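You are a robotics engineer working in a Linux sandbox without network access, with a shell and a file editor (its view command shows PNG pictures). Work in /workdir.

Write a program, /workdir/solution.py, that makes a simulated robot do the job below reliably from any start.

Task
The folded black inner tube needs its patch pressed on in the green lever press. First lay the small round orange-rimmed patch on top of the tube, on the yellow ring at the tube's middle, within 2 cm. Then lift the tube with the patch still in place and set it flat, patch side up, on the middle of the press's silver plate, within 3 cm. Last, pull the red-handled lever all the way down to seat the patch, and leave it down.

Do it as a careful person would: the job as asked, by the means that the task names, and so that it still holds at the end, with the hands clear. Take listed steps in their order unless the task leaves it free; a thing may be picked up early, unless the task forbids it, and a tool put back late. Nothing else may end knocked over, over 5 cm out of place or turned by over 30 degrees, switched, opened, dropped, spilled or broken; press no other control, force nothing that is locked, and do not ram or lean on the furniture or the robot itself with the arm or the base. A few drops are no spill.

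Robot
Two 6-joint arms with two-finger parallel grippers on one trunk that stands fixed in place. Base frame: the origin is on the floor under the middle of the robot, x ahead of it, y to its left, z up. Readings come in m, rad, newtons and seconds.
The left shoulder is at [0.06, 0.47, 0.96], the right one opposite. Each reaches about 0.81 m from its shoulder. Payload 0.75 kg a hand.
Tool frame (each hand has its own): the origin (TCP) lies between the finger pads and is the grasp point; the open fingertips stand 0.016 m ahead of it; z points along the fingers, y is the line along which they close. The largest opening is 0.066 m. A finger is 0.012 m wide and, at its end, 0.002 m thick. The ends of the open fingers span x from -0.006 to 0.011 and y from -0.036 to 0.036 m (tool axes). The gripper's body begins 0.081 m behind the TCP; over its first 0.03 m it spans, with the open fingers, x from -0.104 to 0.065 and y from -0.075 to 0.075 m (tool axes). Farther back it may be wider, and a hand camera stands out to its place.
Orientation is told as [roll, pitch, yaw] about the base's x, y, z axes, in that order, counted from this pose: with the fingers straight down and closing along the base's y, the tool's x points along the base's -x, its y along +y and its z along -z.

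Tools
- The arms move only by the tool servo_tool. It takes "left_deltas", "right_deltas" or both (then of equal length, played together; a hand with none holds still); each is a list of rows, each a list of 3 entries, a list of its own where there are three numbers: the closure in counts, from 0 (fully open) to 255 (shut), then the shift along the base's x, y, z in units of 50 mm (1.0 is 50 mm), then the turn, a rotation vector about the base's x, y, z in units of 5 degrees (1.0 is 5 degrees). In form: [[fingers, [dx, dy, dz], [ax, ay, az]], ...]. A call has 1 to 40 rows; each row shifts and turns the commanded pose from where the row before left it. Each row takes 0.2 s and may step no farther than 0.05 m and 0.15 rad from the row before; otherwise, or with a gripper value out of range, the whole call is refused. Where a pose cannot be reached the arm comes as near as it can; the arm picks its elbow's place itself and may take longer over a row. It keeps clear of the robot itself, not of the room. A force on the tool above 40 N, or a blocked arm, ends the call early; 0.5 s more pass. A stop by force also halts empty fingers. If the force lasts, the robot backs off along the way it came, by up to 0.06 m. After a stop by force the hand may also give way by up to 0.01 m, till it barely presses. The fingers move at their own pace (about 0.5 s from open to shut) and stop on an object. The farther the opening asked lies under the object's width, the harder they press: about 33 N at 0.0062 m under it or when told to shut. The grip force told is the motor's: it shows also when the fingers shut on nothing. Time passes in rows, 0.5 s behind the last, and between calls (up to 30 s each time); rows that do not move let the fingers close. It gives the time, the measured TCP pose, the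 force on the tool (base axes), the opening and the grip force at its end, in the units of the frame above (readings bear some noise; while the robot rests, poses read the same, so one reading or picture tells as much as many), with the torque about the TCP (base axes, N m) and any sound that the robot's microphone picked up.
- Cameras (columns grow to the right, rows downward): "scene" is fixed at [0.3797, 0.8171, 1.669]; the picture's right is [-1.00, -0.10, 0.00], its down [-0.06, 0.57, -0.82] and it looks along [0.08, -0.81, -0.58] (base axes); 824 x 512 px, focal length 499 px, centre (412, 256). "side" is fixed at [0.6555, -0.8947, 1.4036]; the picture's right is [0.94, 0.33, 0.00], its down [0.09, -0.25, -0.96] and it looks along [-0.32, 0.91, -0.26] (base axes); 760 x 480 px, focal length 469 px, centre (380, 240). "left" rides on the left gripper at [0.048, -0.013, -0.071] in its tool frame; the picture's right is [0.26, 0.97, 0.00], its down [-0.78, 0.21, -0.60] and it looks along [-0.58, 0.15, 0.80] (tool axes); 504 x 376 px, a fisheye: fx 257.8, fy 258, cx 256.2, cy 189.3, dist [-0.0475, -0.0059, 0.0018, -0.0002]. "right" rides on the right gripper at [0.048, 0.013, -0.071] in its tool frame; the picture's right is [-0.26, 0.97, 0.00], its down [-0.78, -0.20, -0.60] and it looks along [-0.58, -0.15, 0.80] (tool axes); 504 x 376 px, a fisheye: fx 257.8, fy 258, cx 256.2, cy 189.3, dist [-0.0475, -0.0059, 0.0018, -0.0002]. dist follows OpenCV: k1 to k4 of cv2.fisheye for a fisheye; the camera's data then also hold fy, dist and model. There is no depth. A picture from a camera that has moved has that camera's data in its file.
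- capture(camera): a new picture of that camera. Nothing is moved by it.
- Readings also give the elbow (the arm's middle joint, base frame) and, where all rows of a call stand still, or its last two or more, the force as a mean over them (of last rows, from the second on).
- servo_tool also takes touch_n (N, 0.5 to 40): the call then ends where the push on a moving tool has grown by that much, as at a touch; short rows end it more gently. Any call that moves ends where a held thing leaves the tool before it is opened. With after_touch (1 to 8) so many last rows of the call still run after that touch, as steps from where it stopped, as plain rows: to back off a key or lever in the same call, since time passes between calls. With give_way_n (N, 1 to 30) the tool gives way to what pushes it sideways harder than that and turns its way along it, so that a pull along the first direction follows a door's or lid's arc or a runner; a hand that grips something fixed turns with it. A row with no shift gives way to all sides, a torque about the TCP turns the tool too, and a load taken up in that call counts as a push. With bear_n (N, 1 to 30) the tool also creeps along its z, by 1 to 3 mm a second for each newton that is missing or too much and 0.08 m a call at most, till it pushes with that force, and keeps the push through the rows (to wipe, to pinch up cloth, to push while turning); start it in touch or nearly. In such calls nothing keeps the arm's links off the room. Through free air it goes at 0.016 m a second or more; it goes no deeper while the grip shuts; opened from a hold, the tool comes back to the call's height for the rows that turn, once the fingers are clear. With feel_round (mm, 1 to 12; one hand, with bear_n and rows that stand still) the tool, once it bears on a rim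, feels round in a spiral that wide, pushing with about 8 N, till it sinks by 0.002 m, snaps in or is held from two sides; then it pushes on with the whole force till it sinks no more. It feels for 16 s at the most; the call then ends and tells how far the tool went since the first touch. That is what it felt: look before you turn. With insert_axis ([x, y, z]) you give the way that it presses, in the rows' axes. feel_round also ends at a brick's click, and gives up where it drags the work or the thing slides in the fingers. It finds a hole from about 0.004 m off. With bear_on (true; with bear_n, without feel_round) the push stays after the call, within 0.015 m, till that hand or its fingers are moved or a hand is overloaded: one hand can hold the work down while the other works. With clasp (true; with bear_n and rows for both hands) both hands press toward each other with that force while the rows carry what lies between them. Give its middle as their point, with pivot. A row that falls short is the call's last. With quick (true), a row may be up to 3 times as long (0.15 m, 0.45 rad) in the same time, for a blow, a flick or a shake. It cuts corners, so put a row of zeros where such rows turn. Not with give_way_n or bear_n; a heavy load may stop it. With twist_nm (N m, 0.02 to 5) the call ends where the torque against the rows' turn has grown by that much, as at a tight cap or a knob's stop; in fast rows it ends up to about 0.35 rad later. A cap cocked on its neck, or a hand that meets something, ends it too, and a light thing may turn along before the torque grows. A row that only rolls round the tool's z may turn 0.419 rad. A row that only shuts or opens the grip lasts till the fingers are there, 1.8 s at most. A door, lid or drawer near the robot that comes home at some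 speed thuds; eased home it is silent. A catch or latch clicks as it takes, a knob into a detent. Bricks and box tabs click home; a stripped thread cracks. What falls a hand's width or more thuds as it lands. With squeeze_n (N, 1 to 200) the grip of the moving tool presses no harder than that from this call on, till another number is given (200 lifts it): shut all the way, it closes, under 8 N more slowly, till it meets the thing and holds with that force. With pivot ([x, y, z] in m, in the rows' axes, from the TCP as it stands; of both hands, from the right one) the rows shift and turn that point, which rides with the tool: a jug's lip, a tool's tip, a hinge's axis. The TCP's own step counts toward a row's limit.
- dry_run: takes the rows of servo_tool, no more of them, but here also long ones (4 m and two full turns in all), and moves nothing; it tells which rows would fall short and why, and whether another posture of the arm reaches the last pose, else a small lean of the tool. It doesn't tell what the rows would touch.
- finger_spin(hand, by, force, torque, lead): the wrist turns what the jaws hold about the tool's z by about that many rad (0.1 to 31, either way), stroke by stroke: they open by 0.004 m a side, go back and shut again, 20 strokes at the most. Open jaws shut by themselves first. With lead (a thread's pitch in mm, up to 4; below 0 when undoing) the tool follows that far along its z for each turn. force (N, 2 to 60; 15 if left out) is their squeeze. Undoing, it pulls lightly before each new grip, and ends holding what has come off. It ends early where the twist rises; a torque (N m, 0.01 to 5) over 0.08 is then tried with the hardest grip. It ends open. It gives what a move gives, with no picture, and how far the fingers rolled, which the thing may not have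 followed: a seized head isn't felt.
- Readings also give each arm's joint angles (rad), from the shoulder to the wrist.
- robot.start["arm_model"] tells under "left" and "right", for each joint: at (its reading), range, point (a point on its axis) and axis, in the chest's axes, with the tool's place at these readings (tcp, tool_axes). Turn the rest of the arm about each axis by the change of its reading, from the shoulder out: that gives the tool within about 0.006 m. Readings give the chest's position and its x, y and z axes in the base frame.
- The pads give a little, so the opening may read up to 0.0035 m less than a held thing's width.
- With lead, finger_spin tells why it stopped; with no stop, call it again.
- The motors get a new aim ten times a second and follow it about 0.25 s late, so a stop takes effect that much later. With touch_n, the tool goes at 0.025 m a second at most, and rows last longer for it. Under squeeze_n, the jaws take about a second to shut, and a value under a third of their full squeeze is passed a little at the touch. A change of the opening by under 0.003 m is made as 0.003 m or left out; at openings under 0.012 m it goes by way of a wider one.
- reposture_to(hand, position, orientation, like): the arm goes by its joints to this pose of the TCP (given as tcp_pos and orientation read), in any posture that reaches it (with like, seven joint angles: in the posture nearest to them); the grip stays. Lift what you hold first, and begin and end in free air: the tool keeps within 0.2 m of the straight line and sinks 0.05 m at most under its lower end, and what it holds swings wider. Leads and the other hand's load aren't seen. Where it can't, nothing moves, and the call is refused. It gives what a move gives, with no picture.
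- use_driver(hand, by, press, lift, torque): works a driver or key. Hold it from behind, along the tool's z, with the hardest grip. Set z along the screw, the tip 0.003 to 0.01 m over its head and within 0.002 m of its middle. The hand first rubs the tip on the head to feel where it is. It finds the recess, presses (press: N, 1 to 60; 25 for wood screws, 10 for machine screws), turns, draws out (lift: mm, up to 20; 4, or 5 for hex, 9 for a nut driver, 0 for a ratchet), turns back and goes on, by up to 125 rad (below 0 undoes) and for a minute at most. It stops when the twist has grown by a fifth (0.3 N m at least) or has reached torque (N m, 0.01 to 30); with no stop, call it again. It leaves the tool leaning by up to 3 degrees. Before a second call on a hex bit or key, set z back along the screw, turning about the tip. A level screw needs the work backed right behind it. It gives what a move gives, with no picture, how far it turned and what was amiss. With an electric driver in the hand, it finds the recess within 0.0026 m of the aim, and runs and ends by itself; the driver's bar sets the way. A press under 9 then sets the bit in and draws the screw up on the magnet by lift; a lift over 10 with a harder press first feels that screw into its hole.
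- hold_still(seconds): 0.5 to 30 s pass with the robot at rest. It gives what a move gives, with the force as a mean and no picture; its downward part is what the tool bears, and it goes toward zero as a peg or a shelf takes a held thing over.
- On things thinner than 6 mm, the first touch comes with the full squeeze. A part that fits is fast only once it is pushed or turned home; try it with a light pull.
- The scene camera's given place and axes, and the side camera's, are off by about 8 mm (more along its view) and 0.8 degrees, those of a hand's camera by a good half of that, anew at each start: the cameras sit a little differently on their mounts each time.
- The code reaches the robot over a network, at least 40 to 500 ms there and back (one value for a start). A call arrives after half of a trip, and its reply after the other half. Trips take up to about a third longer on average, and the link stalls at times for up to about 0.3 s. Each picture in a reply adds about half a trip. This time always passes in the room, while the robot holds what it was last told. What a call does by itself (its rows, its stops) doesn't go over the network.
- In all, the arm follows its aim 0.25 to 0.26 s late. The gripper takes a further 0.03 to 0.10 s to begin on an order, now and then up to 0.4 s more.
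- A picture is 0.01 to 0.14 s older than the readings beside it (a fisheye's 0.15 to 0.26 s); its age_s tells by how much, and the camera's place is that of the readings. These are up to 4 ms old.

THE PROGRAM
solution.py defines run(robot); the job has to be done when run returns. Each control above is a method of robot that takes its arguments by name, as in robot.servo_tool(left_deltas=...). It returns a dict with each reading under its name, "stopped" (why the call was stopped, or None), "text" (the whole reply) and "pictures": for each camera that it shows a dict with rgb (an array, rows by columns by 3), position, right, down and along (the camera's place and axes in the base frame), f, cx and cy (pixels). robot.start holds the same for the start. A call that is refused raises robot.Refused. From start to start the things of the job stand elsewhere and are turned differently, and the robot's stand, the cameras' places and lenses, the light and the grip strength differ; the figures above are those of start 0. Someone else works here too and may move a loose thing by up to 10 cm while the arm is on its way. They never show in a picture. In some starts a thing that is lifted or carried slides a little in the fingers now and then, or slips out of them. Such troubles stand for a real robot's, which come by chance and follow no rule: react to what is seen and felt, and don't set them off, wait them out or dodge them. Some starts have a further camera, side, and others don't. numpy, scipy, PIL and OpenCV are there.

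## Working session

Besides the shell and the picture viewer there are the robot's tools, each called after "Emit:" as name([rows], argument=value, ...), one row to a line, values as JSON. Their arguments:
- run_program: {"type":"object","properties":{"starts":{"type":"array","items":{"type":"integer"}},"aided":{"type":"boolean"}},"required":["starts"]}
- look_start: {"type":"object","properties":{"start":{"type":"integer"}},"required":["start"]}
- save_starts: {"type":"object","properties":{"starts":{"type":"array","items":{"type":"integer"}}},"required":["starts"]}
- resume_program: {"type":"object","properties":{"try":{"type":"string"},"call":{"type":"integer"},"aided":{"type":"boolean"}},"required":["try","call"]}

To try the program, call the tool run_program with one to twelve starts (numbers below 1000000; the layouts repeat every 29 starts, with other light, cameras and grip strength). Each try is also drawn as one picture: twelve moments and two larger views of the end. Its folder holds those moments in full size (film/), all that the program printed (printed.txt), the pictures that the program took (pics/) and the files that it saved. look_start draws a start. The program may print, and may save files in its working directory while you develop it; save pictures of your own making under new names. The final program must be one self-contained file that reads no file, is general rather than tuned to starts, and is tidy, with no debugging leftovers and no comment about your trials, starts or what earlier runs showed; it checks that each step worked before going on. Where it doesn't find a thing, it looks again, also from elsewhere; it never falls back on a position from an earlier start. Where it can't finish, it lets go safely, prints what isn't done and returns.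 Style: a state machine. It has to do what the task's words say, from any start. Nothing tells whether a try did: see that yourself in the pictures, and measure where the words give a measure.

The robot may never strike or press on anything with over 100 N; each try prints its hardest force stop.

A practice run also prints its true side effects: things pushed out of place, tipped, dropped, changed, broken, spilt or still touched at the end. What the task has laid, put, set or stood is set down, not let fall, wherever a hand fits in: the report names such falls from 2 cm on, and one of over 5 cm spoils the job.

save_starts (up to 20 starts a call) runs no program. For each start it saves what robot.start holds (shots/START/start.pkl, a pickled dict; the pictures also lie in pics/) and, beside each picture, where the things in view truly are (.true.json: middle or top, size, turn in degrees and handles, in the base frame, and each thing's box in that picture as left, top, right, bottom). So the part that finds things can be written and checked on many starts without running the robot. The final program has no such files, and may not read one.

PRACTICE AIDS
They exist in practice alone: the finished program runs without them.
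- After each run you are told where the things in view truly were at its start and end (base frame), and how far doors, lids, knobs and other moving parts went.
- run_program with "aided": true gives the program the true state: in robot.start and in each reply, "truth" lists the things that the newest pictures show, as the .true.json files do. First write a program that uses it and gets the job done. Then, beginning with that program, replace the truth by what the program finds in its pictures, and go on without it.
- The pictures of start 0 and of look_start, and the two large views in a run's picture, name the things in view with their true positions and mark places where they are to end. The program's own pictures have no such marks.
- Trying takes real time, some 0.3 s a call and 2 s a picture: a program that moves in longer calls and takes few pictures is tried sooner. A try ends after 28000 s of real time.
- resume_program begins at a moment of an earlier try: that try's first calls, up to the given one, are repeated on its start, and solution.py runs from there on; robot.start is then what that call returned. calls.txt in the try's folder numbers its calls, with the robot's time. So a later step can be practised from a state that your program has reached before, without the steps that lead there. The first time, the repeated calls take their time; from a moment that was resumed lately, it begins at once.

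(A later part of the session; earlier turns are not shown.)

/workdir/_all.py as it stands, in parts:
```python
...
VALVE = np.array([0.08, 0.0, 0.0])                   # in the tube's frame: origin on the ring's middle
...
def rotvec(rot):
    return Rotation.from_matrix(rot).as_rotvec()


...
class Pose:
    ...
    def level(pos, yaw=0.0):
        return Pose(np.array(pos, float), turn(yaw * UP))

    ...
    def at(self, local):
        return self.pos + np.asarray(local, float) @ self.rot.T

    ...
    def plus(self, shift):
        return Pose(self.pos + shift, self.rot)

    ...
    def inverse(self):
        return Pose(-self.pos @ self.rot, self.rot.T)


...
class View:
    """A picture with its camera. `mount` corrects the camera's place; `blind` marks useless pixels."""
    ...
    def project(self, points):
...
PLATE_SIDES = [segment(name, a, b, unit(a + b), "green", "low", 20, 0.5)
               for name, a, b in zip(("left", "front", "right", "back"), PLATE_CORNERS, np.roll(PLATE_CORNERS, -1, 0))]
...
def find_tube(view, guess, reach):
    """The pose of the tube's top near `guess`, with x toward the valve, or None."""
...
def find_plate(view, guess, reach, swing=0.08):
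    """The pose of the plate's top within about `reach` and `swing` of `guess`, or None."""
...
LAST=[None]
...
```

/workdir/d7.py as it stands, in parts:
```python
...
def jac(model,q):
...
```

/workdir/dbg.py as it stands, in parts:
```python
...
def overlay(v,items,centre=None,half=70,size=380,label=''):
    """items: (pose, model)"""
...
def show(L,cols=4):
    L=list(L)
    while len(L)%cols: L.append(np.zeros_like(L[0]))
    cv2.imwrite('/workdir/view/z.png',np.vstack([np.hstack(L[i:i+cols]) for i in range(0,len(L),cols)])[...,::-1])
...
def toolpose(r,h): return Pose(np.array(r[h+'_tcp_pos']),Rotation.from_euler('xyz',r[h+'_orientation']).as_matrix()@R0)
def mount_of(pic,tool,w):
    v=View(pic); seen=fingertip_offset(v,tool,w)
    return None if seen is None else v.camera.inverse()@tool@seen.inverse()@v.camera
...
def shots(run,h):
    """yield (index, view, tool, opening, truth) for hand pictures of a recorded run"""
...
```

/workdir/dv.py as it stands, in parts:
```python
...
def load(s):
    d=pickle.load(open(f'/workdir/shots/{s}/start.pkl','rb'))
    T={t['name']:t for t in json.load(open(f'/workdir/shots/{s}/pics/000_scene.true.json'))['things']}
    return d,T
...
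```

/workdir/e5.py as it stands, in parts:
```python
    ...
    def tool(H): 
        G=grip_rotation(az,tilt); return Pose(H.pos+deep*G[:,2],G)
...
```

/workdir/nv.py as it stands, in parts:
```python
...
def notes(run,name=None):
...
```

```bash
cd /workdir && cat > j1.py <<'E'
from nv import *
from d7 import jac
run=sys.argv[1]
d=glob.glob(f'/workdir/runs/{run}*')[0]; L=pickle.load(open(d+'/log.pkl','rb'))
rows={'left':[],'right':[]}
def last(idx,key):
    for n,k,r in reversed(L[:idx+1]):
        if key in r: return r
mount={h:mount_of(L[0][2]['pictures'][h],toolpose(L[0][2],h),.066) for h in rows}
for n in list(notes(run,'press'))+list(notes(run,'tube')):
    v=n['view']; h=n['cam']
    if not v.fisheye: continue
    if n['name']=='press':
        t=n['T']['vulcaniser plate']; top=np.array(t.get('top') or t['centre']); top[2]=.9; true=Pose.level(top)
        seen=find_plate(v,true.plus([.015,.02,0] if h=='left' else [-.01,0,0]),.06); f=LAST[0][0]
        if seen is None or sorted(f.found[s.name] for s in PLATE_SIDES)[0]<.2: continue
    else:
        if not n['ok']: continue
        t=n['T']['folded inner tube']; top=np.array(t.get('top') or t['centre']); top[2]=.89; true=Pose.level(top,np.pi/2)
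        seen=find_tube(v,n['guess'],.1)
        if seen is None: continue
    r=last(n['idx'],h+'_tcp_pos'); tool=toolpose(r,h); cam=View(v.picture,mount[h]).camera
    ct=true@seen.inverse()@v.camera; tt=ct@cam.inverse()@tool
    e=np.r_[tt.pos-tool.pos,rotvec(tt.rot@tool.rot.T)]
    J,_=jac(L[0][2]['arm_model'][h],r[h+'_joint angles'])
    rows[h].append((n['idx'],n['name'],e,J,tool,np.delete(r[h+'_joint angles'],2)))
for h,R in rows.items():
    R.sort(key=lambda r:r[0]); print(h)
    W=np.r_[[1/.003]*3,[1/.01]*3]
    def design(J,tool):
        B=np.zeros((6,6)); B[:3,:3]=tool.rot; B[3:,3:]=tool.rot
        return np.c_[J,B]
    A=np.vstack([W[:,None]*design(J,t) for _,_,e,J,t,q in R]+[np.diag(1/np.r_[[.05]*6,[.003]*3,[.012]*3])]); b=np.r_[np.concatenate([W*e for _,_,e,*_ in R]),np.zeros(12)]
    x=np.linalg.lstsq(A,b,rcond=None)[0]; print(' dq deg',np.round(np.degrees(x[:6]),1),'mount',np.round(x[6:9]*1e3,1),np.round(np.degrees(x[9:]),1))
    for i,nm,e,J,t,q in R:
        res=e-design(J,t)@x
        print('%3d %5s'%(i,nm),'e',np.round(e[:3]*1e3),np.round(np.degrees(e[3:]),1),' res',np.round(res[:3]*1e3),np.round(np.degrees(res[3:]),1),'dq',np.round(np.degrees(np.linalg.solve(J,e)),1),'q',np.round(np.degrees(q)))
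E
python3 j1.py 009
```

```text
left
 dq deg [ 0.8  0.7 -0.8 -2.9  0.7 -2.5] mount [-2.1 -4.4 -1.5] [-0.5 -0.5  0.1]
 49  tube e [-3. -4.  0.] [ 3.  -3.7 -2.4]  res [-2.  0.  1.] [-0.5 -0.5  0.6] dq [ 1.7 -0.2  0.5 -4.5 -0.9 -0.5] q [44. 27. 67. -0. 57.  0.]
 51  tube e [-10.  -6.  -0.] [ 3.6 -2.7 -3.1]  res [-3.  2.  2.] [0.4 0.5 0.7] dq [ 1.7 -0.8  0.5 -5.2 -0.7  0.6] q [ 30.  24.  93.  51.  26. -59.]
 54  tube e [-9. -7. -2.] [ 3.1 -3.3 -3.9]  res [-1.  2.  1.] [ 0.  -0.1 -0. ] dq [ 1.3 -0.4  0.6 -2.2 -0.5 -3.2] q [ 30.  29.  89.  57.  25. -66.]
 56  tube e [-8. -8. -2.] [ 2.9 -3.7 -4.1]  res [-0.  1.  1.] [-0.2 -0.5 -0.2] dq [ 1.3 -0.3  0.7 -0.8 -0.8 -4.8] q [ 30.  32.  86.  56.  25. -65.]
 58  tube e [-8. -8. -2.] [ 2.9 -3.5 -4.1]  res [0. 1. 1.] [-0.2 -0.4 -0.2] dq [ 1.2 -0.2  0.5 -1.1 -0.7 -4.4] q [ 30.  32.  85.  53.  25. -62.]
 60  tube e [-8. -7. -2.] [ 3.2 -3.5 -4. ]  res [-1.  1.  1.] [ 0.  -0.4 -0.2] dq [ 1.3 -0.3  0.6 -1.9 -0.7 -3.7] q [ 31.  31.  86.  54.  25. -63.]
 62  tube e [-8. -7. -2.] [ 2.7 -3.6 -4.4]  res [-0.  1.  1.] [-0.4 -0.4 -0.5] dq [ 1.1 -0.2  0.6 -0.2 -0.4 -5.5] q [ 31.  32.  86.  55.  25. -64.]
 64  tube e [-8. -8. -2.] [ 2.9 -3.6 -4. ]  res [-0.  1.  1.] [-0.2 -0.4 -0.2] dq [ 1.3 -0.3  0.7 -1.1 -0.8 -4.4] q [ 31.  31.  86.  54.  25. -63.]
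 66  tube e [-8. -8. -2.] [ 2.6 -3.6 -4.3]  res [-0.  1.  1.] [-0.5 -0.4 -0.4] dq [ 1.2 -0.2  0.6 -0.1 -0.5 -5.5] q [ 31.  32.  86.  55.  24. -64.]
 72 press e [  4. -10.   9.] [ 4.4 -1.2 -3.4]  res [-2. -2.  1.] [-0.4  0.1 -0.6] dq [ 1.4  0.9 -1.8 -2.7  1.6 -3. ] q [ 41.  16. 102. -59.  52.  99.]
 73 press e [  4. -12.   8.] [ 5.  -1.6 -3.2]  res [-2. -3.  1.] [ 0.2 -0.3 -0.3] dq [ 1.8  1.4 -2.1 -3.4  2.3 -2.4] q [ 41.  16. 102. -59.  52.  99.]
 92 press e [3. 0. 1.] [ 4.2 -1.1 -3.1]  res [ 0.  1. -1.] [-0.1  0.4 -0.1] dq [ 2.   0.8 -1.1 -3.9  0.6 -1. ] q [ 19. -30. 123.   6.  59.  -1.]
 94 press e [-1. -4. -5.] [ 3.7 -0.7 -3.5]  res [ 1. -3. -3.] [0.1 0.5 0.2] dq [ 2.4  0.3 -0.4 -3.5 -0.5 -0.7] q [ -0. -13. 116.  29.  61. -54.]
 96 press e [ 5. -8.  9.] [ 5.  -1.4 -2.6]  res [-1. -4.  3.] [0.5 0.7 0.4] dq [ 2.7  2.3 -3.3 -4.1  3.5 -0.7] q [ 44. -18. 119. -26.  58.  59.]
 98 press e [ 6. -8. 10.] [ 4.1 -1.5 -2.4]  res [-2. -4.  3.] [-0.1  0.2  0.3] dq [ 1.6  2.1 -3.5 -3.1  3.  -2.3] q [ 53.   0.  98. -32.  75.  91.]
102 press e [14. -4. -9.] [ 4.7 -3.2 -2.7]  res [ 12.   2. -12.] [1.1 0.2 0.4] dq [ 0.3  3.2 -2.8 -4.2  1.2 -2.2] q [ 56.  16.  84. -15.  53.  42.]
112 press e [ 1. -4.  1.] [ 4.3 -2.  -3.8]  res [-0. -1. -0.] [ 0.4  0.4 -0.2] dq [ 2.2  0.9 -1.5 -4.8  1.1 -0.2] q [ 31. -10. 115.   6.  46.  -2.]
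120 press e [ 3. -3.  3.] [ 3.1 -2.9 -2.6]  res [1. 2. 1.] [-0.7  0.1  0. ] dq [ 0.9  1.1 -1.9 -3.3  1.  -2.2] q [ 53.  34.  57. -18.  65.  45.]
122 press e [-2. -7. -7.] [ 3.6 -1.2 -3.4]  res [ 0. -4. -5.] [-0.1 -0.2  0.5] dq [ 2.2  0.   0.8 -3.1 -1.8 -1.2] q [ -1.   5. 101.  24.  59. -46.]
right
 dq deg [-0.4  0.8 -1.5 -0.8  2.4  1.7] mount [-0.9  0.5  0.4] [0.1 0.3 0.1]
  3  tube e [-1. -8.  3.] [-1.2  2.  -2.1]  res [-3. -3.  5.] [-0.3  0.3 -0.2] dq [-0.4  0.5 -2.3 -1.1  4.1  2.1] q [29. 31. 62. -0. 58.  0.]
 22  tube e [ 1. -7.  1.] [-0.8  2.  -1.9]  res [-2. -2.  2.] [ 0.1  0.3 -0.1] dq [-0.5  0.7 -2.  -0.6  3.5  1.7] q [30. 24. 69. -0. 53.  0.]
 37  tube e [ 4. -6. -3.] [-1.4  1.8 -1.7]  res [ 0. -1.  1.] [-0.2  0.1 -0.1] dq [-0.4  1.2 -2.7 -1.1  3.7  2. ] q [45. 45. 52. -0. 41. -0.]
 39  tube e [ 4. -6. -2.] [-0.8  1.3 -1.1]  res [ 0. -2.  1.] [ 0.4 -0.4  0.6] dq [-0.6  0.6 -1.3 -0.1  2.1  0.7] q [45. 46. 54. -1. 39. -0.]
 46  tube e [ 0. -5. -1.] [-1.5  1.2 -1.8]  res [-3. -0.  1.] [-0.2 -0.2  0.1] dq [ 0.   0.7 -1.6 -1.3  2.9  2.2] q [45. 30. 59. -0. 59. -0.]
105 press e [ 7.  1. -5.] [-1.5  1.5 -2. ]  res [ 2.  5. -3.] [ 0.   0.3 -0.2] dq [-0.2  2.5 -3.8 -0.8  3.4  2.2] q [53. 26. 72. -0. 52.  1.]
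115 press e [ 7.  4. -9.] [-1.4  1.2 -1.9]  res [ 3.  7. -7.] [ 0.1 -0.1 -0.2] dq [ 0.   2.8 -3.2 -1.2  2.3  2.5] q [53. 23. 73.  2. 52.  1.]
```

```bash
cd /workdir && cat > h1.py <<'E'
from nv import *
run='009'
d=glob.glob(f'/workdir/runs/{run}*')[0]; L=pickle.load(open(d+'/log.pkl','rb'))
hold=None; ims=[]
for i,v,tool,w,T in shots(run,'left'):
    if not 62<=i<=86: continue
    if hold is None:
        n=[n for n in notes(run,'tube') if n['idx']==i][0]; g=v.camera@n['cam2'].inverse()@n['res']
    else: g=tool@hold
    s=find_tube(v,g,.03)
    if s is None: print(i,'none'); continue
    h=tool.inverse()@s
    if i==66: h0=h
    hold=h
    rel=(h0.inverse()@h) if i>=66 else None
    t=T.get('folded inner tube')
    print(i,w,rel and (np.round((rel.at(VALVE)-VALVE)*1e3,1),np.round(np.degrees(rotvec(rel.rot)),1)),t and {k:t[k] for k in t if k not in('name','box')})
    ims.append(overlay(v,[(s,tube_model)],v.project(s.at([.05,0,0])),160,480,str(i)))
show(ims[:12],4)
for i,(n,k,r) in enumerate(L[:36]):
    if n=='capture':
        t={t['name']:t for t in r['truth']}.get('tube patch'); print(i,t and {k:t[k] for k in t if k not in('name','box')})
    elif i: print(i,n,r['right_gripper_width'],r['right_gripper_force'],r['right_force'],r['right_tcp_pos'],r['text'][-100:] if i in(15,16,17) else '')
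E
python3 h1.py
```

```text
62 0.03 None {'centre': [0.548, 0.008, 0.897], 'size': [0.2, 0.085, 0.035], 'yaw': 90.0, 'tilt': 0, 'foot_top_z': [0.88, 0.915]}
64 0.03 None {'centre': [0.548, 0.008, 0.897], 'size': [0.2, 0.085, 0.035], 'yaw': 90.0, 'tilt': 0, 'foot_top_z': [0.88, 0.915]}
66 0.03 (array([ 0., -0., -0.]), array([0., 0., 0.])) {'centre': [0.548, 0.008, 0.897], 'size': [0.2, 0.085, 0.035], 'yaw': 90.0, 'tilt': 0, 'foot_top_z': [0.88, 0.915]}
70 0.0067 (array([-6.3, -4.9, -1.6]), array([-2.6,  1. ,  1.7])) {'centre': [0.55, 0.006, 0.938], 'size': [0.2, 0.085, 0.035], 'yaw': 90.0, 'tilt': 0, 'foot_top_z': [0.92, 0.956]}
72 0.0067 (array([-7.5, -5.1, -2. ]), array([-4.2,  1.7,  1.3])) {'centre': [0.591, 0.233, 0.963], 'size': [0.2, 0.085, 0.035], 'yaw': 166.0, 'tilt': 4, 'foot_top_z': [0.94, 0.987]}
73 0.0067 (array([-6.9, -4.8, -1.6]), array([-4.1,  1.4,  1.4])) {'centre': [0.591, 0.233, 0.963], 'size': [0.2, 0.085, 0.035], 'yaw': 166.0, 'tilt': 4, 'foot_top_z': [0.94, 0.987]}
75 0.0067 (array([-7.1, -5. , -1.9]), array([-3.8,  1.2,  1.5])) {'centre': [0.526, 0.256, 0.957], 'size': [0.2, 0.085, 0.035], 'yaw': 165.0, 'tilt': 3, 'foot_top_z': [0.936, 0.978]}
76 0.0067 (array([-6.8, -4.8, -1.7]), array([-3.7,  1. ,  1.6])) {'centre': [0.527, 0.256, 0.957], 'size': [0.2, 0.085, 0.035], 'yaw': 165.0, 'tilt': 3, 'foot_top_z': [0.936, 0.978]}
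78 0.0067 (array([-6.2, -5. , -1.5]), array([-4.2,  0.9,  1.6])) {'centre': [0.497, 0.264, 0.959], 'size': [0.2, 0.085, 0.035], 'yaw': 152.0, 'tilt': 3, 'foot_top_z': [0.937, 0.98]}
80 0.0067 (array([-6.3, -4.9, -1.3]), array([-3.6,  0.8,  1.7])) {'centre': [0.498, 0.263, 0.949], 'size': [0.2, 0.085, 0.035], 'yaw': 152.0, 'tilt': 3, 'foot_top_z': [0.927, 0.97]}
81 0.0067 (array([-6.2, -5.1, -1.5]), array([-3.3,  0.7,  1.6])) {'centre': [0.498, 0.263, 0.949], 'size': [0.2, 0.085, 0.035], 'yaw': 152.0, 'tilt': 3, 'foot_top_z': [0.927, 0.97]}
83 0.0067 (array([-6. , -4.4, -1.1]), array([-3.4,  0.5,  1.8])) {'centre': [0.485, 0.283, 0.954], 'size': [0.2, 0.085, 0.035], 'yaw': 153.0, 'tilt': 3, 'foot_top_z': [0.932, 0.975]}
86 0.0067 (array([-5.9, -4.5, -1.4]), array([-3.7,  0.6,  1.5])) {'centre': [0.481, 0.286, 0.951], 'size': [0.2, 0.085, 0.035], 'yaw': 152.0, 'tilt': 3, 'foot_top_z': [0.93, 0.973]}
1 {'centre': [0.642, -0.149, 0.881], 'size': [0.044, 0.044, 0.002], 'yaw': 62.0, 'tilt': 0, 'foot_top_z': [0.88, 0.882]}
2 servo_tool 0.0659 0.1 [-20.0, -11.2, -4.5] [0.585, -0.1784, 0.9938] 
3 {'centre': [0.642, -0.149, 0.881], 'size': [0.044, 0.044, 0.002], 'yaw': 62.0, 'tilt': 0, 'foot_top_z': [0.88, 0.882]}
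4 servo_tool 0.0659 0.1 [3.0, 0.9, 5.3] [0.6242, -0.1509, 0.9399] 
5 {'centre': [0.642, -0.149, 0.881], 'size': [0.044, 0.044, 0.002], 'yaw': 62.0, 'tilt': 0, 'foot_top_z': [0.88, 0.882]}
6 servo_tool 0.0581 0.0 [-5.1, -3.2, 2.9] [0.624, -0.1507, 0.9385] 
7 servo_tool 0.0581 0.1 [-3.8, -3.5, 3.5] [0.6272, -0.1516, 0.9272] 
8 {'centre': [0.642, -0.149, 0.881], 'size': [0.044, 0.044, 0.002], 'yaw': 62.0, 'tilt': 0, 'foot_top_z': [0.88, 0.882]}
9 servo_tool 0.0581 0.1 [-15.2, -9.2, 2.2] [0.6282, -0.1507, 0.9041] 
10 {'centre': [0.642, -0.149, 0.881], 'size': [0.044, 0.044, 0.002], 'yaw': 62.0, 'tilt': 0, 'foot_top_z': [0.88, 0.882]}
11 servo_tool 0.0581 0.0 [-0.6, -2.3, -4.5] [0.6307, -0.1474, 0.9082] 
12 {'centre': [0.642, -0.149, 0.881], 'size': [0.044, 0.044, 0.002], 'yaw': 62.0, 'tilt': 0, 'foot_top_z': [0.88, 0.882]}
13 servo_tool 0.0581 0.1 [-19.3, -9.2, 0.4] [0.6353, -0.1444, 0.9037] 
14 {'centre': [0.642, -0.149, 0.881], 'size': [0.044, 0.044, 0.002], 'yaw': 62.0, 'tilt': 0, 'foot_top_z': [0.88, 0.882]}
15 servo_tool 0.0374 3.1 [-11.2, -6.9, 1.5] [0.6376, -0.1445, 0.906] est position: [0.0, -0.0001, 0.9602]
chest axes: [[1.0, 0.0, 0.0], [0.0, 1.0, 0.0], [0.0, 0.0, 1.0]]
16 servo_tool 0.0063 0.1 [4.5, 3.0, -7.9] [0.6366, -0.1447, 0.9208] est position: [0.0, -0.0001, 0.9602]
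chest axes: [[1.0, 0.0, 0.0], [0.0, 1.0, 0.0], [0.0, 0.0, 1.0]]
17 servo_tool 0.0 4.2 [2.7, 1.3, -7.9] [0.6377, -0.1439, 0.9318] est position: [0.0, -0.0001, 0.9602]
chest axes: [[1.0, 0.0, 0.0], [0.0, 1.0, 0.0], [0.0, 0.0, 1.0]]
18 servo_tool 0.0581 0.1 [13.8, 7.4, -3.7] [0.6389, -0.1431, 0.9347] 
19 servo_tool 0.0581 0.1 [23.3, 12.8, -2.5] [0.6325, -0.1467, 0.9588] 
20 servo_tool 0.0659 0.1 [13.1, 8.1, -3.0] [0.6313, -0.1461, 0.9584] 
21 servo_tool 0.0659 0.0 [21.3, 11.9, 2.3] [0.5715, -0.1812, 1.0235] 
22 {'centre': [0.637, -0.141, 0.881], 'size': [0.044, 0.044, 0.002], 'yaw': 68.0, 'tilt': 0, 'foot_top_z': [0.88, 0.882]}
23 servo_tool 0.0659 0.1 [-14.4, -8.7, 0.8] [0.6125, -0.1509, 0.94] 
24 {'centre': [0.637, -0.141, 0.881], 'size': [0.044, 0.044, 0.002], 'yaw': 68.0, 'tilt': 0, 'foot_top_z': [0.88, 0.882]}
25 servo_tool 0.0581 0.1 [-18.8, -10.9, -0.9] [0.6124, -0.1499, 0.9399] 
26 servo_tool 0.0581 0.1 [-18.1, -11.6, 0.1] [0.62, -0.1454, 0.9276] 
27 {'centre': [0.637, -0.141, 0.881], 'size': [0.044, 0.044, 0.002], 'yaw': 68.0, 'tilt': 0, 'foot_top_z': [0.88, 0.882]}
28 servo_tool 0.0581 0.0 [-20.2, -10.7, -0.2] [0.6266, -0.139, 0.9153] 
29 {'centre': [0.637, -0.141, 0.881], 'size': [0.044, 0.044, 0.002], 'yaw': 68.0, 'tilt': 0, 'foot_top_z': [0.88, 0.882]}
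30 servo_tool 0.0581 0.0 [-18.8, -10.6, 2.7] [0.6316, -0.1362, 0.9049] 
31 {'centre': [0.637, -0.141, 0.881], 'size': [0.044, 0.044, 0.002], 'yaw': 68.0, 'tilt': 0, 'foot_top_z': [0.88, 0.882]}
32 servo_tool 0.0418 8.9 [-7.4, -4.7, 3.5] [0.6337, -0.1358, 0.9046] 
33 servo_tool 0.0418 8.4 [0.9, -1.1, -8.4] [0.6307, -0.1366, 0.9165] 
34 servo_tool 0.0418 8.5 [1.3, 0.9, -8.1] [0.6325, -0.1343, 0.9311] 
35 {'centre': [0.636, -0.139, 0.908], 'size': [0.044, 0.044, 0.002], 'yaw': 73.0, 'tilt': 1, 'foot_top_z': [0.906, 0.909]}
```

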